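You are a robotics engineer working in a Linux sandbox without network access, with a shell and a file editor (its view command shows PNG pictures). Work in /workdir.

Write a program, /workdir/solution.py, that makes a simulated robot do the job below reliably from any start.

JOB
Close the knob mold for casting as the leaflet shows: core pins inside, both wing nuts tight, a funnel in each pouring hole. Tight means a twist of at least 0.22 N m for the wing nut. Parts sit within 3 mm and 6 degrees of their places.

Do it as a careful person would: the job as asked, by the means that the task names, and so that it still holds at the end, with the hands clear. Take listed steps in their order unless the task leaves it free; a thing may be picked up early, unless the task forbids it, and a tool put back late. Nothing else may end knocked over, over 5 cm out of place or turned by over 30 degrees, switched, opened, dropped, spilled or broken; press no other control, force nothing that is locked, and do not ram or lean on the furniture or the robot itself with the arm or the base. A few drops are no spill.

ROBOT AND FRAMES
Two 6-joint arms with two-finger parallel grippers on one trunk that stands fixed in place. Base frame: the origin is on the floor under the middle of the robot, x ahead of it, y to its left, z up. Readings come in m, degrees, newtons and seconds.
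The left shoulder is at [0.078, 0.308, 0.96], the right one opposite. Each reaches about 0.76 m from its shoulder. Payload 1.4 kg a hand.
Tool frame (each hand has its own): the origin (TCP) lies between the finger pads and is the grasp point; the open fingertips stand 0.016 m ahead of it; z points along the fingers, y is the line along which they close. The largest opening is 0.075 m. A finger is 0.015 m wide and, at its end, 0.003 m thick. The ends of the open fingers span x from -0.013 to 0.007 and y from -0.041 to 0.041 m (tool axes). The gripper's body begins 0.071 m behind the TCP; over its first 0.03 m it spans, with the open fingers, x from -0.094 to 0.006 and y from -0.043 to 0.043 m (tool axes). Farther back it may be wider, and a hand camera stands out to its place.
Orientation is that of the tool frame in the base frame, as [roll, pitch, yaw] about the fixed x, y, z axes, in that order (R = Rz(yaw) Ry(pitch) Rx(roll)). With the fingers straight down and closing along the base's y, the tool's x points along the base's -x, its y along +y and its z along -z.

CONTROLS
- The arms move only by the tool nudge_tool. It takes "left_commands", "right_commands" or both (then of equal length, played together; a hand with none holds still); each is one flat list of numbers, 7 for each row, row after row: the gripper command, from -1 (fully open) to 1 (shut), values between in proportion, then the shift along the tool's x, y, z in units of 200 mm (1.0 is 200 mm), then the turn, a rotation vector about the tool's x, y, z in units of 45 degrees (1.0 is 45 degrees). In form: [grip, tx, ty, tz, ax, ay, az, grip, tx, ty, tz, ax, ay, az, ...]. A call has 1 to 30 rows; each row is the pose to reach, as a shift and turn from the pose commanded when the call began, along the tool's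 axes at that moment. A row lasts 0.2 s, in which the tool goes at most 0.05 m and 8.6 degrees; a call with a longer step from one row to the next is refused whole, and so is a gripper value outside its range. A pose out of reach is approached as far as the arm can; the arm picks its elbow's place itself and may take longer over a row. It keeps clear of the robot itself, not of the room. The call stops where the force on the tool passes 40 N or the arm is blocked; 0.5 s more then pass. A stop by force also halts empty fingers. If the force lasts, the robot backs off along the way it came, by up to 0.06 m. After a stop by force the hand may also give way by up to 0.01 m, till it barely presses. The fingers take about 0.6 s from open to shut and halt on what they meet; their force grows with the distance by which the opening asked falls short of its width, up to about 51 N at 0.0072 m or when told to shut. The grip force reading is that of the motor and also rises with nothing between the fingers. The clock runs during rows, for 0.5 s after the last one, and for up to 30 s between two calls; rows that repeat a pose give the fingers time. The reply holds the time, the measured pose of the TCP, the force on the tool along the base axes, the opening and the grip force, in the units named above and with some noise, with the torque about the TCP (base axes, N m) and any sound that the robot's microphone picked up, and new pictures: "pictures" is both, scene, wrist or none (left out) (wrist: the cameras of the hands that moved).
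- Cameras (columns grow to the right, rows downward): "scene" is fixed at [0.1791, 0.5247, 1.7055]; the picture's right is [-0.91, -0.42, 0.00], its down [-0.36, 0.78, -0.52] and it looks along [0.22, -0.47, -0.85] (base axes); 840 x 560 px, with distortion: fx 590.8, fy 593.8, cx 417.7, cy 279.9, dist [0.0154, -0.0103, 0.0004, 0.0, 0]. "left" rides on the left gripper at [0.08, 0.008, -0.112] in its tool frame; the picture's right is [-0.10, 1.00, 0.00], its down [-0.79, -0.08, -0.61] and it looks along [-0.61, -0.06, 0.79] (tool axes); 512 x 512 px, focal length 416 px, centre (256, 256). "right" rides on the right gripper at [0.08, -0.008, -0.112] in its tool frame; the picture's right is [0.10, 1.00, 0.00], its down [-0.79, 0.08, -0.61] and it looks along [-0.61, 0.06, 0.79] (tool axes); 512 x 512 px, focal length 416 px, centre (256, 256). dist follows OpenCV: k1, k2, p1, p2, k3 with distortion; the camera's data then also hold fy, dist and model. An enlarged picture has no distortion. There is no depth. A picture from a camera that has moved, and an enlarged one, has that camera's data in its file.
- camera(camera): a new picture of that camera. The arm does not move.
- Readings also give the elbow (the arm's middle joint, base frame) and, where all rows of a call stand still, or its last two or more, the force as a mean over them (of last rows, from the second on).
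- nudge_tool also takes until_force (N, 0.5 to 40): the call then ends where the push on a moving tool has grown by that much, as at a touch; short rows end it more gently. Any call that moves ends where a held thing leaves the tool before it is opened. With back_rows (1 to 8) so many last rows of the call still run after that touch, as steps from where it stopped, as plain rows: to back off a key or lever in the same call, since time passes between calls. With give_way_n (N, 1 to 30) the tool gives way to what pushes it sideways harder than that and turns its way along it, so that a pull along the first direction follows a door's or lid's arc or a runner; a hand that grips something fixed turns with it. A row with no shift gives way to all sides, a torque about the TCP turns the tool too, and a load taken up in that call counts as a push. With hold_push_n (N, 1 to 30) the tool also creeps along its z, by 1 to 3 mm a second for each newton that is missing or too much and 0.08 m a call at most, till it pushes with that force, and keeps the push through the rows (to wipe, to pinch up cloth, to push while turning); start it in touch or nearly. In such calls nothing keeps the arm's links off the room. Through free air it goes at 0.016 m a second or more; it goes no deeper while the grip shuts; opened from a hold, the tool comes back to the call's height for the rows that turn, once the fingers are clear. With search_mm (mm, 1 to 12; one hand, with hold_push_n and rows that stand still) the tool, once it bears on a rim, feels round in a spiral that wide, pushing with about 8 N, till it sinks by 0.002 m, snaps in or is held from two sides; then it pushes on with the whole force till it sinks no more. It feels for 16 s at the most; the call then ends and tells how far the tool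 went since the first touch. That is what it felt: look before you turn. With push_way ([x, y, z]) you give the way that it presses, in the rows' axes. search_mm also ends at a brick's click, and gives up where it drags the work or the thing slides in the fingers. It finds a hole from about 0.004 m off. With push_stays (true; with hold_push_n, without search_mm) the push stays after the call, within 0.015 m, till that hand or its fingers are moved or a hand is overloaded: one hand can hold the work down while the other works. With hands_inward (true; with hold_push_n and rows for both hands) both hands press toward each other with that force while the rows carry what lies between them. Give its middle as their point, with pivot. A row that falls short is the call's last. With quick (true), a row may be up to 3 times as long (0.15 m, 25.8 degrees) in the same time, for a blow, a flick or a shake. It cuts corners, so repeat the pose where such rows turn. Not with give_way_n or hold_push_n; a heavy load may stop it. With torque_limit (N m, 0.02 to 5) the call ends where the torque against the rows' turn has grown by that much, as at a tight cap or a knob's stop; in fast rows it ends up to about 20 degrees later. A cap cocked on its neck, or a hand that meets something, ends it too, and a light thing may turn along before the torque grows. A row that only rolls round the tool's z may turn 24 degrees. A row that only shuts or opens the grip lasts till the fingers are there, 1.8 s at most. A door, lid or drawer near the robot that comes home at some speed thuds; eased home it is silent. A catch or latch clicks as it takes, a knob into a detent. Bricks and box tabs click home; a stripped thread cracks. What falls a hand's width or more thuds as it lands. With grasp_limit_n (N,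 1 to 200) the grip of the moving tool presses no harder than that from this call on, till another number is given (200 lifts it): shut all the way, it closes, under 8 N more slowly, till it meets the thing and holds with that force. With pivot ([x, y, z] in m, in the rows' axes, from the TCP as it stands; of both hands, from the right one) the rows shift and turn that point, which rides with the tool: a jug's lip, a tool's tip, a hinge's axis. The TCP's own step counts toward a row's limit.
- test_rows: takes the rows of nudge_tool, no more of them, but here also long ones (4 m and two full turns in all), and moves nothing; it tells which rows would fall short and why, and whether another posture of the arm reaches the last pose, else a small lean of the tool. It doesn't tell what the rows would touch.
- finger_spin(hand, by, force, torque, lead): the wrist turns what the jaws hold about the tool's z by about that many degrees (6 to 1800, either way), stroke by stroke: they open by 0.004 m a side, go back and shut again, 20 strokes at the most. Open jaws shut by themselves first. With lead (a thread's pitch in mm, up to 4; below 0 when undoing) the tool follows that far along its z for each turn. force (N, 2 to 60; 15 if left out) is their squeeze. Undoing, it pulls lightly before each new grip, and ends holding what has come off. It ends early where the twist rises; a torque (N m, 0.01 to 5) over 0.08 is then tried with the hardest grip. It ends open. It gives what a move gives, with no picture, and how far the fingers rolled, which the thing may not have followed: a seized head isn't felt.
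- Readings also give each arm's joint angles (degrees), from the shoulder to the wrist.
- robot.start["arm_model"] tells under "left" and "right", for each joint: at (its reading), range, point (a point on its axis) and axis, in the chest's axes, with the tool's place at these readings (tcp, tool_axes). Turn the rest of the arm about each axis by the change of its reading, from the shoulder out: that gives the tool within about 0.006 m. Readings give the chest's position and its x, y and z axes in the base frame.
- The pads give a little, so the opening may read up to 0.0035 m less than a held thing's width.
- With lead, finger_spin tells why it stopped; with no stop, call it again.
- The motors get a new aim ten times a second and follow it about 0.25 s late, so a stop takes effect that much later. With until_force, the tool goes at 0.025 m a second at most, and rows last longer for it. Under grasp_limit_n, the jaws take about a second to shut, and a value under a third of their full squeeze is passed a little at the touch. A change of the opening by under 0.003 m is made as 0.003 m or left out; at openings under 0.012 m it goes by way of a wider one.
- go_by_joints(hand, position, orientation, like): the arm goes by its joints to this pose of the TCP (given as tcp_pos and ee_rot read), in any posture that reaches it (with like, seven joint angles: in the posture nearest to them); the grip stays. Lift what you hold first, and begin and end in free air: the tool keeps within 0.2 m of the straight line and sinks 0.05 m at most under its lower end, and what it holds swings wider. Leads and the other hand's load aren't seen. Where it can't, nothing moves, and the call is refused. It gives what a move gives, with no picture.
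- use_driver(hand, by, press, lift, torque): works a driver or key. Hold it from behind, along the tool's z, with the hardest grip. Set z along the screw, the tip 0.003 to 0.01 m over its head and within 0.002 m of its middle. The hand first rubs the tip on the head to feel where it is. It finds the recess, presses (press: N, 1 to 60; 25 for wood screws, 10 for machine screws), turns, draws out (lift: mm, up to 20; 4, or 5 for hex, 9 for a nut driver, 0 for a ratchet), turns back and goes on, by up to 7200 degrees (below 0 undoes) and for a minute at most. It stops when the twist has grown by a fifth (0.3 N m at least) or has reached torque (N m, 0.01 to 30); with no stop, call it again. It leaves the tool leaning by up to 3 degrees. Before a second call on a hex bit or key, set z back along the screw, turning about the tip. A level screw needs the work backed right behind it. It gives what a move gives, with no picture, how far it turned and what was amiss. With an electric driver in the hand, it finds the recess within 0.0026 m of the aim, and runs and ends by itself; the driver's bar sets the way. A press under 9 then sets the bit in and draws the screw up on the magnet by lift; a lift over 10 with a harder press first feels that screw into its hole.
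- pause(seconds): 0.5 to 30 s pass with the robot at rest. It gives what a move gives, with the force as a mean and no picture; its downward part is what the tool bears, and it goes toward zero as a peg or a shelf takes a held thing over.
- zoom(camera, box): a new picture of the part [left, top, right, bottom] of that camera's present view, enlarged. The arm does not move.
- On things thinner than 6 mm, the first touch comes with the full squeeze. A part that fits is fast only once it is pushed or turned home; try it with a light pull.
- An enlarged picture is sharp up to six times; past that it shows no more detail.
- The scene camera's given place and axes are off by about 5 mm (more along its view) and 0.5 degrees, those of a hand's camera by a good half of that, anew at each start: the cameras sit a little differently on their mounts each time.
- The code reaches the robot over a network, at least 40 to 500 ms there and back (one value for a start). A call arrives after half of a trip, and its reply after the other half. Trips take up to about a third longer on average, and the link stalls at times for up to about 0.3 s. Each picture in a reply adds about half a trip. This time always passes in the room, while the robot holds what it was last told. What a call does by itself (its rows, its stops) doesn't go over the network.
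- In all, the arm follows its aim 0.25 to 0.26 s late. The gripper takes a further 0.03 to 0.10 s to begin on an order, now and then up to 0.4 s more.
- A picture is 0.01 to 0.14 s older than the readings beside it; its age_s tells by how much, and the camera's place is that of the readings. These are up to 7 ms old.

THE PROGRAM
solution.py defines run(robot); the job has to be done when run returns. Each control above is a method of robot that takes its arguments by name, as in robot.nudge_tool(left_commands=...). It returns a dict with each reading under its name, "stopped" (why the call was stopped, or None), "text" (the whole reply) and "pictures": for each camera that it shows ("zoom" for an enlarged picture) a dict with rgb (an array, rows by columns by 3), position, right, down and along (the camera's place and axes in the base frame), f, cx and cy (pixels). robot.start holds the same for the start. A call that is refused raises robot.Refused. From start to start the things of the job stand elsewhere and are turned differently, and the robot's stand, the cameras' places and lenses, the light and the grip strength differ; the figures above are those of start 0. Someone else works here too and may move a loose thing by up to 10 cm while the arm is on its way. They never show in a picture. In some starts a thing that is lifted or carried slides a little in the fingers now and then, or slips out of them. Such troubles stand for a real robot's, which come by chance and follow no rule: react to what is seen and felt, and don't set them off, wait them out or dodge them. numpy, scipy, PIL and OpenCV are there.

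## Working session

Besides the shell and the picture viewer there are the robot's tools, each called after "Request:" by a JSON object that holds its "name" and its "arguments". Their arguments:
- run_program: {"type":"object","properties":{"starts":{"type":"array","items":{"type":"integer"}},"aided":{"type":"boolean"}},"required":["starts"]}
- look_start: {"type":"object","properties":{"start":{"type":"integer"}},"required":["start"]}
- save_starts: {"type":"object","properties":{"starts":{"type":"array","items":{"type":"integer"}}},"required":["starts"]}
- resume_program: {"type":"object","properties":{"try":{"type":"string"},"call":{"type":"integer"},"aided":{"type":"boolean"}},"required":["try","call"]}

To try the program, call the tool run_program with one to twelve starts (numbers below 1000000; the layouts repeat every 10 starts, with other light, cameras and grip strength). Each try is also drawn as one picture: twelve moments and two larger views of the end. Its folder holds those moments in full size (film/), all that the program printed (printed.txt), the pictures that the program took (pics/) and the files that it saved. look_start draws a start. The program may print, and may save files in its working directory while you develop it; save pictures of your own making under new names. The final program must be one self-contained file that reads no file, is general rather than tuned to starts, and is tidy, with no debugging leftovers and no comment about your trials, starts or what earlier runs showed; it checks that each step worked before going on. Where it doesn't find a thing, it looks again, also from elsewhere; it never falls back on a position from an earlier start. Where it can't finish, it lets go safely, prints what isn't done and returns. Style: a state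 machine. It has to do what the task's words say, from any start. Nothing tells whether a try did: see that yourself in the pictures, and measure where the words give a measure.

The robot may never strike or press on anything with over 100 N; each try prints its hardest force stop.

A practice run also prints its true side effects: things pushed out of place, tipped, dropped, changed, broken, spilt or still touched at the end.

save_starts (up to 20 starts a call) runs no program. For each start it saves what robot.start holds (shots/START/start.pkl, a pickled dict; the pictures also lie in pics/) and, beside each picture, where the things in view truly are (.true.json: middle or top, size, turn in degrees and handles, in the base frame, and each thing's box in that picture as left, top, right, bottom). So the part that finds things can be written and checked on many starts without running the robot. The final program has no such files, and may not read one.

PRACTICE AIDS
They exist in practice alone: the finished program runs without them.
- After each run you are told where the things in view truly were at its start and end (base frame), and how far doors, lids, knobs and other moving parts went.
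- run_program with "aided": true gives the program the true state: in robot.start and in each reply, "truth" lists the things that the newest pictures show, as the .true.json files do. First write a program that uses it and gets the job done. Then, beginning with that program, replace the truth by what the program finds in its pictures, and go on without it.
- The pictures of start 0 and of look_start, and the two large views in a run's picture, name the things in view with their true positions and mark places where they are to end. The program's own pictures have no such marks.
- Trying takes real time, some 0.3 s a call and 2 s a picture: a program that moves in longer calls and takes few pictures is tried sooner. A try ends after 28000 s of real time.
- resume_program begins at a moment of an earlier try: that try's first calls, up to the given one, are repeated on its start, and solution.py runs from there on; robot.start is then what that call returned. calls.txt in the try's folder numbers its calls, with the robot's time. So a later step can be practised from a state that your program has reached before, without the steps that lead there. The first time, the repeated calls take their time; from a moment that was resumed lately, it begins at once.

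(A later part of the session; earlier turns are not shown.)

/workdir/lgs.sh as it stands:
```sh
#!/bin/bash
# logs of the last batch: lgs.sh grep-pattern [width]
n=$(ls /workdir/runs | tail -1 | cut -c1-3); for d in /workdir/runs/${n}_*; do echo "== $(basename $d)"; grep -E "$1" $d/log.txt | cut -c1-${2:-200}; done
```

Request:
{"name": "run_program", "arguments": {"starts": [70,71,72,73,74,75,76,77,78,79], "aided": true}}

```text
start 70: the program ran to its end; ended at 1868 s after 1027 calls; force stops 1, the hardest at 40 N; side effects: none; picture: runs/046_start70/film.png
truly, at the start (base frame, m): pink mold half middle [0.387, -0.032, 0.765], turned -30.0 degrees; teal mold half middle [0.666, 0.273, 0.765], turned 137.0 degrees; clamp plate middle [0.635, -0.155, 0.766], turned -90.0 degrees; core pin middle [0.377, 0.13, 0.766], turned -135.0 degrees; small funnel middle [0.414, -0.204, 0.773], turned 139.0 degrees; core pin middle [0.623, 0.017, 0.766], turned -171.0 degrees; small funnel middle [0.368, -0.277, 0.762], turned 20.0 degrees; wing nut middle [0.401, 0.058, 0.759], turned 171.0 degrees; wing nut middle [0.572, 0.176, 0.759], turned 177.0 degrees; clamp base middle [0.525, 0.035, 0.795], turned -90.0 degrees; mold project board middle [0.535, 0.035, 0.755], turned -90.0 degrees
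truly, at the end (base frame, m): pink mold half middle [0.517, 0.039, 0.781], turned -103.0 degrees; teal mold half middle [0.517, 0.039, 0.804], turned 77.0 degrees; clamp plate middle [0.518, 0.039, 0.823], turned -104.0 degrees; core pin middle [0.523, 0.062, 0.789], turned -70.0 degrees; small funnel middle [0.512, 0.016, 0.834], turned 157.0 degrees; core pin middle [0.511, 0.016, 0.789], turned 88.0 degrees; small funnel middle [0.523, 0.063, 0.833], turned 159.0 degrees; wing nut middle [0.537, 0.118, 0.839], turned -153.0 degrees; wing nut middle [0.497, -0.041, 0.84], turned -175.0 degrees
The mold is closed: core pins inside, both wing nuts tight, a funnel in each pouring hole.

start 71: the program ran to its end; ended at 1729 s after 689 calls; force stops 0; side effects: none; picture: runs/046_start71/film.png
truly, at the start (base frame, m): pink mold half middle [0.404, 0.001, 0.765], turned 25.0 degrees; teal mold half middle [0.665, 0.045, 0.765], turned -144.0 degrees; clamp plate middle [0.635, -0.155, 0.766], turned -90.0 degrees; core pin middle [0.643, 0.129, 0.766], turned 164.0 degrees; small funnel middle [0.363, -0.295, 0.762], turned 123.0 degrees; core pin middle [0.56, 0.239, 0.766], turned -106.0 degrees; small funnel middle [0.538, -0.286, 0.773], turned -127.0 degrees; wing nut middle [0.402, -0.235, 0.759], turned -90.0 degrees; wing nut middle [0.384, 0.092, 0.759], turned -4.0 degrees; clamp base middle [0.525, 0.035, 0.795], turned -90.0 degrees; mold project board middle [0.535, 0.035, 0.755], turned -90.0 degrees
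truly, at the end (base frame, m): pink mold half middle [0.524, 0.046, 0.78], turned -86.0 degrees; teal mold half middle [0.524, 0.046, 0.804], turned 94.0 degrees; clamp plate middle [0.562, -0.181, 0.771], turned -102.0 degrees; small funnel middle [0.363, -0.295, 0.762], turned 123.0 degrees; small funnel middle [0.424, -0.132, 0.763], turned 21.0 degrees; wing nut middle [0.402, -0.233, 0.759], turned -90.0 degrees; wing nut middle [0.38, 0.093, 0.759], turned -4.0 degrees
Not done: 1 x clamp plate not in place, 2 x wing nut not in place, 2 x funnel not in place, wing nuts not tight. Last trouble: a clamp plate is not to be found.

start 72: the program ran to its end; ended at 2463 s after 1408 calls; force stops 2, the hardest at 40 N; side effects: none; picture: runs/046_start72/film.png
truly, at the start (base frame, m): pink mold half middle [0.411, 0.344, 0.765], turned 24.0 degrees; teal mold half middle [0.641, 0.076, 0.765], turned -86.0 degrees; clamp plate middle [0.635, -0.105, 0.766], turned -90.0 degrees; core pin middle [0.507, 0.29, 0.766], turned -55.0 degrees; small funnel middle [0.363, 0.1, 0.762], turned 158.0 degrees; core pin middle [0.383, -0.014, 0.766], turned -57.0 degrees; small funnel middle [0.568, -0.176, 0.773], turned -63.0 degrees; wing nut middle [0.389, -0.072, 0.759], turned -121.0 degrees; wing nut middle [0.38, -0.139, 0.759], turned -114.0 degrees; clamp base middle [0.525, 0.085, 0.795], turned -90.0 degrees; mold project board middle [0.535, 0.085, 0.755], turned -90.0 degrees
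truly, at the end (base frame, m): pink mold half middle [0.519, 0.088, 0.78], turned -95.0 degrees; teal mold half middle [0.519, 0.088, 0.804], turned -96.0 degrees; clamp plate middle [0.519, 0.088, 0.823], turned -96.0 degrees; core pin middle [0.521, 0.111, 0.789], turned 57.0 degrees; small funnel middle [0.521, 0.112, 0.833], turned 106.0 degrees; core pin middle [0.517, 0.064, 0.789], turned -46.0 degrees; small funnel middle [0.517, 0.065, 0.833], turned 144.0 degrees; wing nut middle [0.527, 0.169, 0.839], turned 19.0 degrees; wing nut middle [0.511, 0.006, 0.839], turned -159.0 degrees
The mold is closed: core pins inside, both wing nuts tight, a funnel in each pouring hole.

start 73: the program crashed; ended at 1099 s after 589 calls; force stops 1, the hardest at 40 N; side effects: none; picture: runs/046_start73/film.png
truly, at the start (base frame, m): pink mold half middle [0.308, 0.387, 0.765], turned -128.0 degrees; teal mold half middle [0.496, 0.318, 0.765], turned 50.0 degrees; clamp plate middle [0.535, -0.105, 0.766], turned -90.0 degrees; core pin middle [0.315, 0.077, 0.766], turned -64.0 degrees; small funnel middle [0.472, -0.176, 0.773], turned 168.0 degrees; core pin middle [0.309, 0.018, 0.766], turned 14.0 degrees; small funnel middle [0.332, -0.265, 0.752], turned -27.0 degrees; wing nut middle [0.323, 0.154, 0.759], turned -154.0 degrees; wing nut middle [0.61, 0.069, 0.751], turned -59.0 degrees; clamp base middle [0.425, 0.085, 0.795], turned -90.0 degrees; mold project board middle [0.435, 0.085, 0.755], turned -90.0 degrees
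truly, at the end (base frame, m): pink mold half middle [0.425, 0.086, 0.78], turned 90.0 degrees; teal mold half middle [0.425, 0.086, 0.804], turned -90.0 degrees; clamp plate middle [0.425, 0.086, 0.823], turned -90.0 degrees; small funnel middle [0.472, -0.176, 0.773], turned 168.0 degrees; core pin middle [0.425, 0.062, 0.789], turned -122.0 degrees; small funnel middle [0.332, -0.265, 0.752], turned -27.0 degrees; wing nut middle [0.424, 0.167, 0.84], turned -104.0 degrees; wing nut middle [0.424, 0.003, 0.84], turned 55.0 degrees; clamp base middle [0.424, 0.085, 0.795], turned -90.0 degrees; mold project board middle [0.435, 0.085, 0.755], turned -90.0 degrees; mold leaflet middle [0.764, 0.073, 0.873], turned -87.0 degrees; green t-shirt middle [0.615, -0.424, 0.775], its own corners (two of the hem, then the upper outer ends) [[0.572, -0.424, 0.745], [0.615, -0.44, 0.745], [0.664, -0.504, 0.745], [0.604, -0.318, 0.747]], the middle of its top edge [0.666, -0.399, 0.745], 20% lying open; shirt basket middle [0.62, -0.42, 0.765], turned -90.0 degrees
Traceback (most recent call last):
  File "solution.py", line 2497, in run
    else: Job(robot).run()
          ~~~~~~~~~~~~~~^^
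  File "solution.py", line 2234, in run
    state = getattr(self, 'do_' + state.name.lower())()
  File "solution.py", line 2490, in g
    save(self,'c%d'%_T['calls']) if name in('do_choose',) and not _T.get('replay') else None
    ~~~~^^^^^^^^^^^^^^^^^^^^^^^^
  File "solution.py", line 2471, in save
    'job':{k:v for k,v in cell.__dict__.items() if k in('lost_at','tight','doubted','audited','setbacks','rounds')},'run_in':[cell.things.index(t) for t in cell.run_in],
                                                                                                                              ~~~~~~~~~~~~~~~~~^^^
ValueError: <<run_path>.Thing object at 0x7fde7f389b70> is not in list

start 74: the program ran to its end; ended at 1814 s after 641 calls; force stops 0; side effects: none; picture: runs/046_start74/film.png
truly, at the start (base frame, m): pink mold half middle [0.508, 0.24, 0.765], turned 98.0 degrees; teal mold half middle [0.631, 0.214, 0.765], turned -88.0 degrees; clamp plate middle [0.585, -0.155, 0.766], turned -90.0 degrees; core pin middle [0.557, 0.33, 0.766], turned 19.0 degrees; small funnel middle [0.38, -0.288, 0.773], turned -21.0 degrees; core pin middle [0.419, 0.311, 0.766], turned -153.0 degrees; small funnel middle [0.394, -0.028, 0.773], turned -61.0 degrees; wing nut middle [0.344, 0.047, 0.759], turned 87.0 degrees; wing nut middle [0.57, 0.003, 0.759], turned -41.0 degrees; clamp base middle [0.475, 0.035, 0.795], turned -90.0 degrees; mold project board middle [0.485, 0.035, 0.755], turned -90.0 degrees
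truly, at the end (base frame, m): pink mold half middle [0.475, 0.035, 0.78], turned 90.0 degrees; teal mold half middle [0.475, 0.034, 0.804], turned -90.0 degrees; clamp plate middle [0.476, 0.035, 0.823], turned -90.0 degrees; small funnel middle [0.38, -0.288, 0.773], turned -21.0 degrees; small funnel middle [0.394, -0.028, 0.773], turned -61.0 degrees; wing nut middle [0.354, 0.074, 0.758], turned -106.0 degrees; wing nut middle [0.474, -0.047, 0.841], turned 152.0 degrees
Not done: 1 x wing nut not in place, 2 x funnel not in place, wing nuts not tight. Last trouble: the fingers did not get to the wing nut.

start 75: the program ran to its end; ended at 1890 s after 771 calls; force stops 0; side effects: none; picture: runs/046_start75/film.png
truly, at the start (base frame, m): pink mold half middle [0.388, 0.114, 0.765], turned -1.0 degrees; teal mold half middle [0.455, 0.315, 0.765], turned -128.0 degrees; clamp plate middle [0.635, -0.155, 0.766], turned -90.0 degrees; core pin middle [0.396, -0.068, 0.766], turned 49.0 degrees; small funnel middle [0.394, -0.245, 0.773], turned -17.0 degrees; core pin middle [0.406, -0.031, 0.766], turned -24.0 degrees; small funnel middle [0.439, 0.032, 0.773], turned -125.0 degrees; wing nut middle [0.648, -0.023, 0.759], turned 28.0 degrees; wing nut middle [0.365, 0.028, 0.751], turned -24.0 degrees; clamp base middle [0.525, 0.035, 0.795], turned -90.0 degrees; mold project board middle [0.535, 0.035, 0.755], turned -90.0 degrees
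truly, at the end (base frame, m): pink mold half middle [0.525, 0.035, 0.78], turned -90.0 degrees; teal mold half middle [0.526, 0.031, 0.809], turned 90.0 degrees; clamp plate middle [0.526, 0.036, 0.828], turned -90.0 degrees; small funnel middle [0.394, -0.245, 0.773], turned -17.0 degrees; small funnel middle [0.439, 0.032, 0.773], turned -125.0 degrees; wing nut middle [0.425, -0.131, 0.759], turned 31.0 degrees; wing nut middle [0.363, 0.029, 0.749], turned -21.0 degrees
Not done: 1 x clamp plate not in place, 2 x wing nut not in place, 2 x funnel not in place, wing nuts not tight. Last trouble: a clamp plate is not to be found.

start 76: the program ran to its end; ended at 1338 s after 651 calls; force stops 1, the hardest at 40 N; side effects: none; picture: runs/046_start76/film.png
truly, at the start (base frame, m): pink mold half middle [0.458, 0.388, 0.765], turned 126.0 degrees; teal mold half middle [0.573, 0.245, 0.765], turned 73.0 degrees; clamp plate middle [0.535, -0.005, 0.766], turned -90.0 degrees; core pin middle [0.53, 0.483, 0.766], turned 121.0 degrees; small funnel middle [0.444, -0.063, 0.773], turned 97.0 degrees; core pin middle [0.454, 0.501, 0.766], turned 146.0 degrees; small funnel middle [0.41, -0.135, 0.773], turned -102.0 degrees; wing nut middle [0.329, 0.154, 0.759], turned -79.0 degrees; wing nut middle [0.267, 0.209, 0.75], turned 25.0 degrees; clamp base middle [0.425, 0.185, 0.795], turned -90.0 degrees; mold project board middle [0.435, 0.185, 0.755], turned -90.0 degrees
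truly, at the end (base frame, m): pink mold half middle [0.425, 0.185, 0.78], turned 90.0 degrees; teal mold half middle [0.426, 0.185, 0.804], turned -90.0 degrees; clamp plate middle [0.424, 0.186, 0.823], turned -90.0 degrees; small funnel middle [0.444, -0.063, 0.773], turned 97.0 degrees; small funnel middle [0.41, -0.135, 0.773], turned -102.0 degrees; wing nut middle [0.425, 0.103, 0.847], turned -120.0 degrees; wing nut middle [0.267, 0.209, 0.75], turned 26.0 degrees; clamp base middle [0.425, 0.185, 0.795], turned -90.0 degrees; green t-shirt middle [0.615, -0.324, 0.775], its own corners (two of the hem, then the upper outer ends) [[0.572, -0.324, 0.745], [0.615, -0.34, 0.745], [0.664, -0.404, 0.745], [0.604, -0.218, 0.747]], the middle of its top edge [0.666, -0.299, 0.745], 20% lying open; mold project board middle [0.435, 0.185, 0.755], turned -90.0 degrees; shirt basket middle [0.62, -0.32, 0.765], turned -90.0 degrees
Not done: 1 x wing nut not in place, 2 x funnel not in place, wing nuts not tight. Last trouble: the arm was stopped on its way.

start 77: the program ran to its end; ended at 1946 s after 1107 calls; force stops 0; side effects: none; picture: runs/046_start77/film.png
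truly, at the start (base frame, m): pink mold half middle [0.245, 0.315, 0.765], turned 51.0 degrees; teal mold half middle [0.507, 0.372, 0.765], turned -13.0 degrees; clamp plate middle [0.485, -0.105, 0.766], turned -90.0 degrees; core pin middle [0.417, 0.311, 0.766], turned -25.0 degrees; small funnel middle [0.387, -0.221, 0.773], turned -106.0 degrees; core pin middle [0.242, 0.13, 0.766], turned -57.0 degrees; small funnel middle [0.216, 0.028, 0.762], turned 160.0 degrees; wing nut middle [0.304, -0.131, 0.759], turned -162.0 degrees; wing nut middle [0.271, 0.084, 0.759], turned -11.0 degrees; clamp base middle [0.375, 0.085, 0.795], turned -90.0 degrees; mold project board middle [0.385, 0.085, 0.755], turned -90.0 degrees; mold leaflet middle [0.691, -0.016, 0.873], turned -82.0 degrees
truly, at the end (base frame, m): pink mold half middle [0.372, 0.087, 0.78], turned -91.0 degrees; teal mold half middle [0.372, 0.087, 0.804], turned -90.0 degrees; clamp plate middle [0.373, 0.087, 0.823], turned -91.0 degrees; core pin middle [0.372, 0.111, 0.789], turned 56.0 degrees; small funnel middle [0.372, 0.063, 0.833], turned -77.0 degrees; core pin middle [0.372, 0.063, 0.789], turned 8.0 degrees; small funnel middle [0.373, 0.111, 0.833], turned 74.0 degrees; wing nut middle [0.373, 0.168, 0.839], turned 83.0 degrees; wing nut middle [0.371, 0.004, 0.839], turned 78.0 degrees; green t-shirt middle [0.565, -0.424, 0.775], its own corners (two of the hem, then the upper outer ends) [[0.522, -0.424, 0.745], [0.565, -0.44, 0.745], [0.614, -0.504, 0.745], [0.554, -0.318, 0.747]], the middle of its top edge [0.615, -0.399, 0.745], 20% lying open; shirt basket middle [0.57, -0.42, 0.765], turned -90.0 degrees; shirt basket middle [0.57, 0.59, 0.765], turned -90.0 degrees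; clamp base middle [0.372, 0.086, 0.795], turned -91.0 degrees; mold project board middle [0.384, 0.086, 0.755], turned -90.0 degrees
The mold is closed: core pins inside, both wing nuts tight, a funnel in each pouring hole.

start 78: the program ran to its end; ended at 1284 s after 533 calls; force stops 1, the hardest at 40 N; side effects: none; picture: runs/046_start78/film.png
truly, at the start (base frame, m): pink mold half middle [0.284, 0.476, 0.765], turned -120.0 degrees; teal mold half middle [0.425, 0.409, 0.765], turned 177.0 degrees; clamp plate middle [0.485, -0.005, 0.766], turned -90.0 degrees; core pin middle [0.574, 0.346, 0.746], turned 89.0 degrees; small funnel middle [0.552, 0.012, 0.762], turned 79.0 degrees; core pin middle [0.467, 0.223, 0.766], turned -44.0 degrees; small funnel middle [0.553, -0.075, 0.762], turned -5.0 degrees; wing nut middle [0.336, 0.001, 0.759], turned 61.0 degrees; wing nut middle [0.419, -0.05, 0.759], turned -9.0 degrees; clamp base middle [0.375, 0.185, 0.795], turned -90.0 degrees; mold project board middle [0.385, 0.185, 0.755], turned -90.0 degrees; green t-shirt middle [0.565, -0.324, 0.775], its own corners (two of the hem, then the upper outer ends) [[0.522, -0.324, 0.745], [0.565, -0.34, 0.745], [0.614, -0.404, 0.745], [0.554, -0.218, 0.747]], the middle of its top edge [0.615, -0.299, 0.745], 20% lying open; shirt basket middle [0.57, -0.32, 0.765], turned -90.0 degrees; mold leaflet middle [0.693, 0.238, 0.873], turned -91.0 degrees
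truly, at the end (base frame, m): pink mold half middle [0.357, 0.169, 0.78], turned -97.0 degrees; teal mold half middle [0.357, 0.169, 0.804], turned 83.0 degrees; clamp plate middle [0.358, 0.17, 0.823], turned -97.0 degrees; core pin middle [0.354, 0.145, 0.789], turned -138.0 degrees; small funnel middle [0.552, 0.012, 0.762], turned 79.0 degrees; small funnel middle [0.553, -0.075, 0.762], turned -5.0 degrees; wing nut middle [0.348, 0.088, 0.84], turned -98.0 degrees; wing nut middle [0.422, -0.051, 0.759], turned -9.0 degrees; green t-shirt middle [0.565, -0.324, 0.775], its own corners (two of the hem, then the upper outer ends) [[0.522, -0.324, 0.745], [0.565, -0.34, 0.745], [0.614, -0.404, 0.745], [0.554, -0.218, 0.747]], the middle of its top edge [0.615, -0.299, 0.745], 20% lying open; clamp base middle [0.358, 0.17, 0.795], turned -97.0 degrees; shirt basket middle [0.57, -0.32, 0.765], turned -90.0 degrees; mold project board middle [0.385, 0.185, 0.755], turned -90.0 degrees
Not done: 1 x wing nut not in place, 2 x funnel not in place, wing nuts not tight. Last trouble: the fingers did not get to the wing nut.

start 79: the program ran to its end; ended at 1630 s after 1040 calls; force stops 1, the hardest at 40 N; side effects: none; picture: runs/046_start79/film.png
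truly, at the start (base frame, m): pink mold half middle [0.416, 0.362, 0.765], turned -178.0 degrees; teal mold half middle [0.568, 0.155, 0.765], turned 90.0 degrees; clamp plate middle [0.535, -0.155, 0.766], turned -90.0 degrees; core pin middle [0.504, -0.031, 0.766], turned 89.0 degrees; small funnel middle [0.385, -0.13, 0.773], turned -165.0 degrees; core pin middle [0.507, 0.148, 0.766], turned -50.0 degrees; small funnel middle [0.249, -0.256, 0.752], turned 93.0 degrees; wing nut middle [0.437, -0.122, 0.759], turned -98.0 degrees; wing nut middle [0.341, 0.007, 0.759], turned 31.0 degrees; clamp base middle [0.425, 0.035, 0.795], turned -90.0 degrees; mold project board middle [0.435, 0.035, 0.755], turned -90.0 degrees; mold leaflet middle [0.721, 0.12, 0.873], turned -92.0 degrees
truly, at the end (base frame, m): pink mold half middle [0.429, 0.035, 0.78], turned 90.0 degrees; teal mold half middle [0.428, 0.036, 0.804], turned 90.0 degrees; clamp plate middle [0.429, 0.036, 0.823], turned -90.0 degrees; core pin middle [0.428, 0.059, 0.789], turned -178.0 degrees; small funnel middle [0.429, 0.012, 0.833], turned -29.0 degrees; core pin middle [0.428, 0.011, 0.789], turned -61.0 degrees; small funnel middle [0.429, 0.06, 0.833], turned 59.0 degrees; wing nut middle [0.429, -0.047, 0.839], turned -118.0 degrees; wing nut middle [0.429, 0.117, 0.839], turned -32.0 degrees; green t-shirt middle [0.615, -0.474, 0.775], its own corners (two of the hem, then the upper outer ends) [[0.572, -0.474, 0.745], [0.615, -0.49, 0.745], [0.664, -0.554, 0.745], [0.604, -0.368, 0.747]], the middle of its top edge [0.665, -0.449, 0.745], 20% lying open; shirt basket middle [0.62, -0.47, 0.765], turned -90.0 degrees; purple t-shirt middle [0.625, 0.544, 0.775], its own corners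 (two of the hem, then the upper outer ends) [[0.668, 0.544, 0.745], [0.625, 0.56, 0.745], [0.576, 0.624, 0.745], [0.636, 0.438, 0.747]], the middle of its top edge [0.575, 0.519, 0.745], 20% lying open; shirt basket middle [0.62, 0.54, 0.765], turned -90.0 degrees
The mold is closed: core pins inside, both wing nuts tight, a funnel in each pouring hole.
```

```bash
cd /workdir && ./lgs.sh 'SETBACK|unrest|push ' 150
```

```text
== 046_start70
[61 155s] unrest [0.9 -1.7 2.7 -0.1 -0.4 -0.1]
[321 548s] SETBACK TAKE the teal mold half is not where it was
[363 631s] SETBACK INSERT the mold is not where it was
[419 770s] SETBACK TAKE the fingers did not get to the wing nut
[425 799s] SETBACK TAKE the fingers did not get to the wing nut
[508 937s] unrest [2. -0.3 -0.3 -0.3 -0.4 0. ]
[556 1087s] unrest [-0.7 1. -1.8 0.1 0.4 -0. ]
[561 1094s] SETBACK TAKE the fingers did not get to the wing nut
[568 1124s] SETBACK TAKE the fingers did not get to the wing nut
[574 1148s] SETBACK TAKE the fingers did not get to the wing nut
[670 1360s] unrest [0.3 0.7 3.4 0.2 -0.4 0.1]
[675 1372s] unrest [-0.5 0.6 -1. 0.1 0.4 -0. ]
[719 1424s] unrest [-0.1 1.3 -4.1 0.4 0.6 0.1]
[764 1491s] unrest [0.2 1.3 -1. 0.4 0.4 -0.1]
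[769 1500s] unrest [1.6 -0.7 2. -0.4 -0.8 -0. ]
[814 1554s] unrest [0.6 1.3 -7.8 0.5 1. 0. ]
[819 1562s] unrest [0.8 -0.4 1.8 -0.4 -0.4 -0. ]
[843 1596s] unrest [-0.4 2.1 -0.8 0.7 0.7 -0.1]
[849 1605s] unrest [-0.9 0.8 -0.9 0.1 0.3 0. ]
[877 1641s] unrest [-1.1 1.5 -2.9 0.3 0.6 -0.1]
[929 1715s] unrest [-0.4 1.8 -2. 0.3 0.4 0. ]
[934 1722s] unrest [-0.5 0.8 -2.9 0.1 0.5 -0. ]
== 046_start71
[240 498s] SETBACK TAKE there is no way on with the core pin
[325 685s] push clamp plate right [648.0, -149.0, 764.0] [-46.8 -27. 0. 0. 0. 0. ] 40
[335 734s] push clamp plate right [639.0, -152.0, 765.0] [-28. -7.5 0. 0. 0. 0. ] 32
[388 837s] SETBACK INSERT the clamp plate has turned in the fingers
[413 893s] SETBACK TAKE the clamp plate slipped out of the fingers
[470 1058s] unrest [-0.4 -3. 0.5 -0.1 -0.1 -0.3]
[503 1156s] SETBACK SEARCH a clamp plate is not to be found
[591 1416s] SETBACK SEARCH a clamp plate is not to be found
[657 1627s] unrest [-0.2 -4. -0.3 -0.8 0.1 -0.6]
[687 1721s] SETBACK SEARCH a clamp plate is not to be found
== 046_start72
[300 543s] SETBACK INSERT the teal mold half does not go in
[369 691s] push clamp plate right [637.0, -116.0, 763.0] [-14. -52.2 0. 0. 0. 0. ] 40
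[395 774s] push clamp plate right [631.0, -147.0, 762.0] [-52.2 14. 0. 0. 0. 0. ] 32
[415 804s] SETBACK INSERT the mold is not where it was
[472 943s] SETBACK TAKE the fingers did not get to the wing nut
[565 1165s] SETBACK TAKE the fingers did not get to the wing nut
[571 1182s] SETBACK TAKE the fingers did not get to the wing nut
[578 1212s] SETBACK TAKE the fingers did not get to the wing nut
[585 1241s] SETBACK TAKE the fingers did not get to the wing nut
[592 1271s] SETBACK TAKE the fingers did not get to the wing nut
[600 1306s] SETBACK TAKE the fingers did not get to the wing nut
[605 1326s] SETBACK TAKE the fingers did not get to the wing nut
[608 1349s] SETBACK TAKE the wing nut is not where it was
[617 1380s] SETBACK TAKE the fingers did not get to the wing nut
[703 1544s] unrest [-0.3 0. 2.4 0.2 -0.5 0. ]
[719 1579s] unrest [0. -0.9 1.7 0.2 -0.3 -0.1]
[1022 1947s] unrest [-0.7 -0.9 3.1 -0.2 -0.4 0.1]
[1157 2110s] unrest [-0. 0.9 5.2 -0.4 -0.8 0.1]
[1323 2327s] SETBACK TAKE the funnel sits oddly in the fingers
[1340 2347s] SETBACK TAKE the funnel sits oddly in the fingers
[1357 2368s] SETBACK TAKE the funnel sits oddly in the fingers
== 046_start73
[99 259s] push wing nut left [611.0, 56.0, 751.0] [21.7 81.1 0. 0. 0. 0. ] 24
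[251 506s] SETBACK TAKE the fingers did not get to the wing nut
[367 737s] SETBACK TAKE the fingers did not get to the wing nut
[372 760s] SETBACK TAKE the fingers did not get to the wing nut
[589 1098s] SETBACK TIGHTEN a wing nut is not to be seen on its stud
== 046_start74
[181 523s] SETBACK TAKE the fingers did not get to the wing nut
[187 548s] SETBACK TAKE the fingers did not get to the wing nut
[190 568s] unrest [-0.9 -1.6 -2.5 -0.2 0.3 0.1]
[195 575s] SETBACK TAKE the fingers did not get to the wing nut
[201 602s] SETBACK TAKE the fingers did not get to the wing nut
[207 628s] SETBACK TAKE the fingers did not get to the wing nut
[213 654s] SETBACK TAKE the fingers did not get to the wing nut
[216 675s] unrest [-1.9 -1.6 -1.7 -0.2 0.3 0.1]
[221 682s] SETBACK TAKE the fingers did not get to the wing nut
[224 704s] unrest [-0.6 -1.2 -1.8 -0.1 0.2 0.2]
[229 712s] SETBACK TAKE the fingers did not get to the wing nut
[235 738s] SETBACK TAKE the fingers did not get to the wing nut
[241 763s] SETBACK TAKE the fingers did not get to the wing nut
[247 790s] SETBACK TAKE the fingers did not get to the wing nut
[253 818s] SETBACK TAKE the fingers did not get to the wing nut
[256 838s] unrest [-0.9 -2.2 -1.6 -0.2 0.3 -0. ]
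[261 846s] SETBACK TAKE the fingers did not get to the wing nut
[311 967s] SETBACK TAKE the fingers did not get to the core pin
[509 1344s] unrest [-1.3 -0.7 -3.6 -0.2 0. 0.1]
[559 1498s] SETBACK TAKE the fingers did not get to the wing nut
[580 1564s] SETBACK TAKE the fingers did not get to the wing nut
[587 1595s] SETBACK TAKE the fingers did not get to the wing nut
[594 1624s] SETBACK TAKE the fingers did not get to the wing nut
[602 1656s] SETBACK TAKE the fingers did not get to the wing nut
[610 1686s] SETBACK TAKE the fingers did not get to the wing nut
[617 1713s] SETBACK TAKE the fingers did not get to the wing nut
[624 1742s] SETBACK TAKE the fingers did not get to the wing nut
[632 1776s] SETBACK TAKE the fingers did not get to the wing nut
[639 1807s] SETBACK TAKE the fingers did not get to the wing nut
== 046_start75
[71 195s] push wing nut right [645.0, -17.0, 756.0] [-27. 46.8 0. 0. 0. 0. ] 40
[208 497s] push clamp plate right [633.0, -150.0, 763.0] [-46.8 -27. 0. 0. 0. 0. ] 40
[218 542s] push clamp plate right [620.0, -155.0, 763.0] [-46.8 -27. 0. 0. 0. 0. ] 32
[231 563s] SETBACK TAKE the fingers did not get to the clamp plate
[284 659s] SETBACK INSERT the clamp plate does not sit right
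[289 669s] SETBACK TAKE the fingers did not get to the clamp plate
[332 767s] SETBACK AUDIT the clamp plate does not sit right
[374 866s] SETBACK AUDIT the clamp plate does not sit right
[385 884s] SETBACK INSERT the mold is not where it was
[405 919s] SETBACK INSERT the mold is not where it was
[562 1276s] SETBACK INSERT the clamp plate does not go in
[573 1288s] SETBACK TAKE the clamp plate is not where it was
[586 1338s] SETBACK SEARCH the mold is not to be found
[681 1632s] SETBACK SEARCH a clamp plate is not to be found
[769 1885s] SETBACK SEARCH a clamp plate is not to be found
== 046_start76
[211 500s] SETBACK TAKE there is no way on with the core pin
[339 746s] SETBACK TAKE the fingers did not get to the wing nut
[346 777s] SETBACK TAKE the fingers did not get to the wing nut
[408 903s] SETBACK SEARCH the arm was stopped on its way
[420 925s] SETBACK SEARCH the arm was stopped on its way
[432 946s] SETBACK SEARCH the arm was stopped on its way
[444 968s] SETBACK SEARCH the arm was stopped on its way
[457 991s] SETBACK SEARCH the arm was stopped on its way
[470 1012s] SETBACK SEARCH the arm was stopped on its way
[482 1034s] SETBACK SEARCH the arm was stopped on its way
[494 1054s] SETBACK SEARCH the arm was stopped on its way
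[506 1077s] SETBACK SEARCH the arm was stopped on its way
[518 1098s] SETBACK SEARCH the arm was stopped on its way
[530 1120s] SETBACK SEARCH the arm was stopped on its way
[541 1140s] SETBACK SEARCH the arm was stopped on its way
[553 1161s] SETBACK SEARCH the arm was stopped on its way
[565 1182s] SETBACK SEARCH the arm was stopped on its way
[576 1202s] SETBACK SEARCH the arm was stopped on its way
[588 1223s] SETBACK SEARCH the arm was stopped on its way
[599 1243s] SETBACK SEARCH the arm was stopped on its way
[612 1264s] SETBACK SEARCH the arm was stopped on its way
[624 1286s] SETBACK SEARCH the arm was stopped on its way
[636 1307s] SETBACK SEARCH the arm was stopped on its way
[648 1328s] SETBACK SEARCH the arm was stopped on its way
== 046_start77
[91 233s] unrest [0.4 -0.7 -0.8 0.3 0.1 0. ]
[222 484s] unrest [0.6 -1. -0.2 0.1 0.2 -0.2]
[227 491s] SETBACK TAKE the fingers did not get to the wing nut
[234 526s] SETBACK TAKE the fingers did not get to the wing nut
[241 562s] SETBACK TAKE the fingers did not get to the wing nut
[396 850s] SETBACK SCREW row 1 steps farther than a row can; nothing moved
[436 958s] SETBACK TAKE the fingers did not get to the wing nut
[491 1071s] unrest [0.6 -1.4 0.3 0.2 0.3 -0. ]
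[545 1159s] unrest [-0.3 0.7 -0.6 -0.1 0.3 -0. ]
[628 1268s] unrest [-1.4 0.1 -0.9 0.2 0.4 -0.1]
[796 1492s] unrest [0.2 -0.1 -1.2 0.1 0.3 0. ]
[1058 1859s] SETBACK INSERT the mold is not where it was
== 046_start78
[139 309s] SETBACK TAKE the core pin is not where it was
[148 329s] SETBACK TAKE the fingers did not get to the core pin
[171 374s] SETBACK TAKE the fingers did not get to the core pin
[177 382s] SETBACK TAKE the fingers did not get to the core pin
[183 391s] SETBACK TAKE the fingers did not get to the core pin
[189 398s] SETBACK TAKE the fingers did not get to the core pin
[222 450s] SETBACK INSERT the mold is not where it was
[241 485s] SETBACK TAKE the fingers did not get to the core pin
[247 493s] SETBACK TAKE the fingers did not get to the core pin
[259 512s] SETBACK INSERT the mold is not where it was
[374 750s] SETBACK TAKE the fingers did not get to the wing nut
[453 956s] SETBACK TAKE the fingers did not get to the wing nut
[460 987s] SETBACK TAKE the fingers did not get to the wing nut
[467 1017s] SETBACK TAKE the fingers did not get to the wing nut
[473 1042s] SETBACK TAKE the fingers did not get to the wing nut
[480 1074s] SETBACK TAKE the fingers did not get to the wing nut
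[486 1104s] SETBACK TAKE the fingers did not get to the wing nut
[492 1127s] SETBACK TAKE the fingers did not get to the wing nut
[499 1157s] SETBACK TAKE the fingers did not get to the wing nut
[506 1188s] SETBACK TAKE the fingers did not get to the wing nut
[512 1211s] SETBACK TAKE the fingers did not get to the wing nut
[519 1236s] SETBACK TAKE the fingers did not get to the wing nut
[525 1257s] SETBACK TAKE the fingers did not get to the wing nut
[531 1276s] SETBACK TAKE the fingers did not get to the wing nut
== 046_start79
[138 273s] SETBACK TAKE there is no way on with the core pin
[178 332s] SETBACK TAKE the teal mold half is not where it was
[255 480s] SETBACK TAKE the fingers did not get to the wing nut
[343 688s] SETBACK TAKE the fingers did not get to the wing nut
[368 750s] SETBACK TAKE the fingers did not get to the wing nut
[473 920s] unrest [0.7 -0. 2.1 0.2 -0.3 0. ]
[531 999s] unrest [0. 0.1 -1.5 0.2 0.1 0.2]
[718 1220s] unrest [1.6 -1.3 1.1 -0.2 -0.3 -0. ]
[910 1440s] unrest [1. -0.8 2. -0.2 -0.3 -0. ]
[950 1487s] unrest [0.9 0.1 1.5 -0.2 -0.3 -0.1]
```

```bash
cd /workdir && ./lgs.sh 'short' 100 | awk '{printf "%s | ", $0} /==/{print ""}' | cut -c1-1400; echo; sed -n '/\[17[0-9] /,/\[20[2-9] /p' runs/046_start74/log.txt | cut -c1-220 | head -60
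```

```text
== 046_start70 | 
[419 770s] short [0.8 -2.2 6.5 -0.3 -0.3 -0.2] | [425 799s] short [0.2 -1.5 7.7 -1.3 0.4 0.2] | [561 1094s] short [0.2 0.4 4.8 0.1 -0. 0. ] | [568 1124s] short [1.8 -0.5 4.8 -0.2 -0.3 0.2] | [574 1148s] short [-0.3 -1.1 11.8 -0.2 0.2 0.1] | == 046_start71 | 
== 046_start72 | 
[472 943s] short [-0.3 -1.8 5.3 -0.3 -0.3 -0.2] | [565 1165s] short [-0.7 -0.9 4.9 -0.3 0.1 -0.1] | [571 1182s] short [6.9 3.4 3.3 0.7 -1.9 -0.5] | [578 1212s] short [0.9 -2.4 5. -0.7 -0.3 0.1] | [585 1241s] short [-2.3 -0.6 4.3 -0.1 0.6 0.3] | [592 1271s] short [-1. 0.4 4.6 0.1 0.1 0. ] | [600 1306s] short [4.4 1.8 6.3 0.4 -2.2 -0.4] | [605 1326s] short [-4.4 -2.7 12.4 -0.6 1. 0.3] | [617 1380s] short [0.9 -1. 5.6 0.1 0. -0.3] | == 046_start73 | 
[251 506s] short [0.4 0.7 5.3 -0.1 0. 0.2] | [367 737s] short [0.8 -0.2 5. -0.2 0.1 0.2] | [372 760s] short [-0.7 -0.4 6. -0.1 -0. -0. ] | == 046_start74 | 
[181 523s] short [1.6 -0.6 4.9 0.1 -0.4 -0. ] | [187 548s] short [-0.6 0.6 5.5 -0. 0.1 0.1] | [195 575s] short [4.3 1.8 5. 0.6 -1.1 -0.1] | [201 602s] short [0.9 -0.3 6. 0. -0.2 0. ] | [207 628s] short [0.3 0.9 5.3 0.2 -0.1 -0.1] | [213 654s] short [2.6 1.5 4.3 0.4 -0.7 0. ] | [221 682s] short [1.7 1.7 4.7 0.6 -0.6 0.4] | [229 712s] short [2.4 1.2 7. 0.2 -0.3 -0.1] | [235 738s] short [2.1 -0.4 5.2 0.3 -0.4 -0.1] | [241 763s] short [1.9 1.7 5.3 0.2 -0.3 0.1] | [247 790s] short [1.1 1.4 4.7 0.5 -0.5 0.2] | [253 818s] short [-0.2 0.2 5.1 -0.1 0.1 -0. ] | [261 846s] short [4.4 2.4 5.4 0.8 -1. -0.1] | [311 967s] short [-2.9 -0.4 -3.8 -0. 0.3 0.1] | [559 1498s] short [5.3 -2. 18.2 0.4 -1.9 0.1] | [580 1564s] short [6.2 -4.7 3.3 -0.7 -1.5 -0.1] | [587 1595s] short [-0.7 2. 5.6 0.3 -0.1 -0. ] | [594 1624s] short [2.1 2.3 10.4 -0. -1.6 0.1] | [602 1656s] short [5.1 -6. 4.5 -1.3 -1.4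 0. ] | [610 1686s] short [1.2 0.6 8.3 -0.7 -1.3 -0.1] | [617 1713s] short [0.2 0.9 4.6 0.1 0. 0.2] | [624 1742s] short [1.7 2.8 8.7 0.3 -1.3 0.2] | [632 1776s] short [3.9 -4.1 4.5 -0.5 -1.1 0.1] | [639 1807s] short [1. 1.8 5.3 0. -0.3 0. ] | == 046_start75 | 
[231 563s] short [0.7 1.8 4.2 -0.1 -0.1 0.2] | [289 669s] short [-2.6 1.3 -4. 0.2 0.7 -0. ] | == 046_start76 | 
[339 746s] short [1.8 -0.8 5.8 0.1 -0.1 -0.5] | [346 777s] short [1.4 -0.6 6.5 0.1 -0. -0.3] | [403 898s] <nudge_tool> {} left hand out of reach, approached as far as the arm can: row 21 (row 21: | [405 900s] <nudge_tool> {} left hand out of reach, approached as far as the arm can: row 2 (row 2: t | [407 902s] <nudge_tool> {} left hand out of reach, approached as far as the arm can: row 2 (row 2: t | [415 919s] <nudge_tool> {} left hand out of reach, approached as far as the arm can: row 21 (row 21: | [417 921s] <nudge_tool> {} left hand out of reach, approached as far as the arm can: row 2 (row 2: t | [419 924s] <nudge_tool> {} left hand out of reach, approached as far as the arm can: row 2 (row 2: t | [427 940s] <nudge_tool> {} left hand out of reach, approached as far as the arm can: row 21 (row 21: | [429 943s] <nudge_tool> {} left hand out of reach, approached as far as the arm can: row 3 (row 3: t | [431 945s] <nudge_tool> {} left hand out of reach, approached as far as the arm can: row 2 (row 2: t | [439 962s] <nudge_tool> {} left hand out of reach, approached as far as the arm can: row 21 (row 21: | [441 964s] <nudge_tool> {} left hand out of reach, approached as far as the arm can: row 2 (row 2: t | [443 967s] <nudge_tool> {} left hand out of reach, approached as far as the arm can: row 2 (row 2: t | [452 984s] <nudge_tool> {} left hand out of reach, approached as far 
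[227 491s] short [0.9 -1.7 5.6 -0.3 -0.1 -0. ] | [234 526s] short [0.2 -0.9 5.4 -0.4 -0. 0.1] | [241 562s] short [-0.9 -0.2 5.6 0.1 0. -0.2] | [258 617s] <nudge_tool> {} right hand out of reach, approached as far as the arm can: row 2 (row 2:  | [396 850s] <nudge_tool> {} right hand out of reach, approached as far as the arm can: row 9 (row 9:  | [436 958s] short [1.8 -2.3 5.4 -0.5 -0.5 0. ] | == 046_start78 | 
[148 329s] short [0.8 0.3 5.2 -0.1 -0.2 -0.3] | [171 374s] short [0.4 -1.7 21.9 -1.6 0.6 0.3] | [177 382s] short [2.6 -1.5 6.5 -1.3 -0.7 0.2] | [183 391s] short [0.7 -1.6 5.7 -1. -0.3 -0.1] | [189 398s] short [1.7 -1.5 19. -1. 0.1 0.1] | [220 450s] <nudge_tool> {} left hand out of reach, approached as far as the arm can: row 3 (row 3: j | [241 485s] short [0.4 -1.8 5.9 -1.5 0.1 0.4] | [247 493s] short [-0.3 -0.4 5. -0.6 0.1 0.1] | [374 750s] short [2.2 -2. 5.3 -0.3 -0.2 -0. ] | [453 956s] short [-0.7 -0.5 6.5 -0.1 0.1 0. ] | [460 987s] short [4.5 -3. 8.2 -0.9 -0.8 -0.3] | [467 1017s] short [0. -1. 4.4 -0.4 -0. -0.1] | [473 1042s] short [-0.4 1.2 6.5 0.1 -0.1 0.1] | [480 1074s] short [2.5 -3.3 7.8 -0.7 -0.6 -0. ] | [486 1104s] short [-0.7 -0.9 4.6 -0.1 0.1 0. ] | [492 1127s] short [-0.3 0.8 6.1 -0.2 0.1 -0. ] | [499 1157s] short [6.3 -0.8 7.9 -0.7 -0.8 0.3] | [506 1188s] short [1.7 1.6 5.9 0.3 -0.4 0. ] | [512 1211s] short [0. 1.3 6.2 -0.1 -0.2 0.1] | [519 1236s] short [5.8 -3.1 6.5 -0.9 -1. 0.1] | [525 1257s] short [-1.6 0.1 4.4 0.2 0.2 -0.3] | [531 1276s] short [1.2 0.7 5.6 -0.1 -0.1 0.1] | == 046_start79 | 
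[255 480s] short [1.9 1.9 5.7 0.5 -0.2 -0.2] | [343 688s] short [2.7 -0.7 5.2 -0.4 -0.4 -0.1] | [368 750s] short [-2.3 3.8 2.7 0.6 0.4 0. ] | 

[174 479s] found [('half', 502, 246, 763, 1), ('half', 628, 221, 762, 0), ('late', 585, -154, 766, 1), (' nut', 338, 49, 752, 90), (' nut', 569, 5, 755, 94), ('nnel', 392, -26, 774, 0), ('nnel', 379, -286, 771, 1), (' pi
[174 479s] >> CHOOSE
[174 479s] plan wing nut right 10.6 False w 0.045 lean put 35 part tilt 30
[174 479s] >> TAKE
[176 499s] spot wing nut 0.883 260 [3.3 6.4 3. -5.4 -1.2 -1. ]
[176 499s] approach [3.2 6.5 3.7 -2.6 2.1 -0.8] lean 25.4
[176 499s] >> CHOOSE
[176 499s] plan wing nut right 9.87 False w 0.045 lean put 25 part tilt 30
[176 499s] >> TAKE
[178 518s] spot wing nut 0.855 260 [1. -3.1 -1.1 -0.3 0.2 -0.4]
[178 518s] approach [1. -3. -1. -0.2 0.2 -0.4] lean 35.1
[181 523s] short [1.6 -0.6 4.9 0.1 -0.4 -0. ]
[181 523s] SETBACK TAKE the fingers did not get to the wing nut
[181 523s] >> RECOVER
[182 524s] >> CHOOSE
[182 524s] plan wing nut right 11.2 False w 0.045 lean put 25 part tilt 30
[182 524s] >> TAKE
[184 543s] spot wing nut 0.814 268 [0.1 1.2 -0.6 11.1 13. 1.1]
[184 543s] approach [0.2 1.1 -0.7 0.2 -0.1 1.1] lean 35.3
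[187 548s] short [-0.6 0.6 5.5 -0. 0.1 0.1]
[187 548s] SETBACK TAKE the fingers did not get to the wing nut
[187 548s] >> RECOVER
[188 549s] >> CHOOSE
[188 549s] plan wing nut right 12 False w 0.045 lean put 30 part tilt 15
[188 549s] >> TAKE
[190 568s] unrest [-0.9 -1.6 -2.5 -0.2 0.3 0.1]
[192 570s] spot wing nut 0.884 267 [1.2 -2.5 0.9 -0.2 -0.2 -0.6]
[192 570s] approach [1.1 -2.4 0.9 0. -0. -0.6] lean 45.3
[195 575s] short [4.3 1.8 5. 0.6 -1.1 -0.1]
[195 575s] SETBACK TAKE the fingers did not get to the wing nut
[195 575s] >> RECOVER
[196 576s] >> CHOOSE
[196 576s] plan wing nut right 13.3 False w 0.045 lean put 30 part tilt 30
[196 576s] >> TAKE
[198 597s] spot wing nut 0.875 268 [-0.9 2.8 -1.3 -0.2 0. 0.1]
[198 597s] approach [-0.9 2.7 -1.2 -0.2 0.1 0.1] lean 30.1
[201 602s] short [0.9 -0.3 6. 0. -0.2 0. ]
[201 602s] SETBACK TAKE the fingers did not get to the wing nut
[201 602s] >> RECOVER
[202 603s] >> CHOOSE
```

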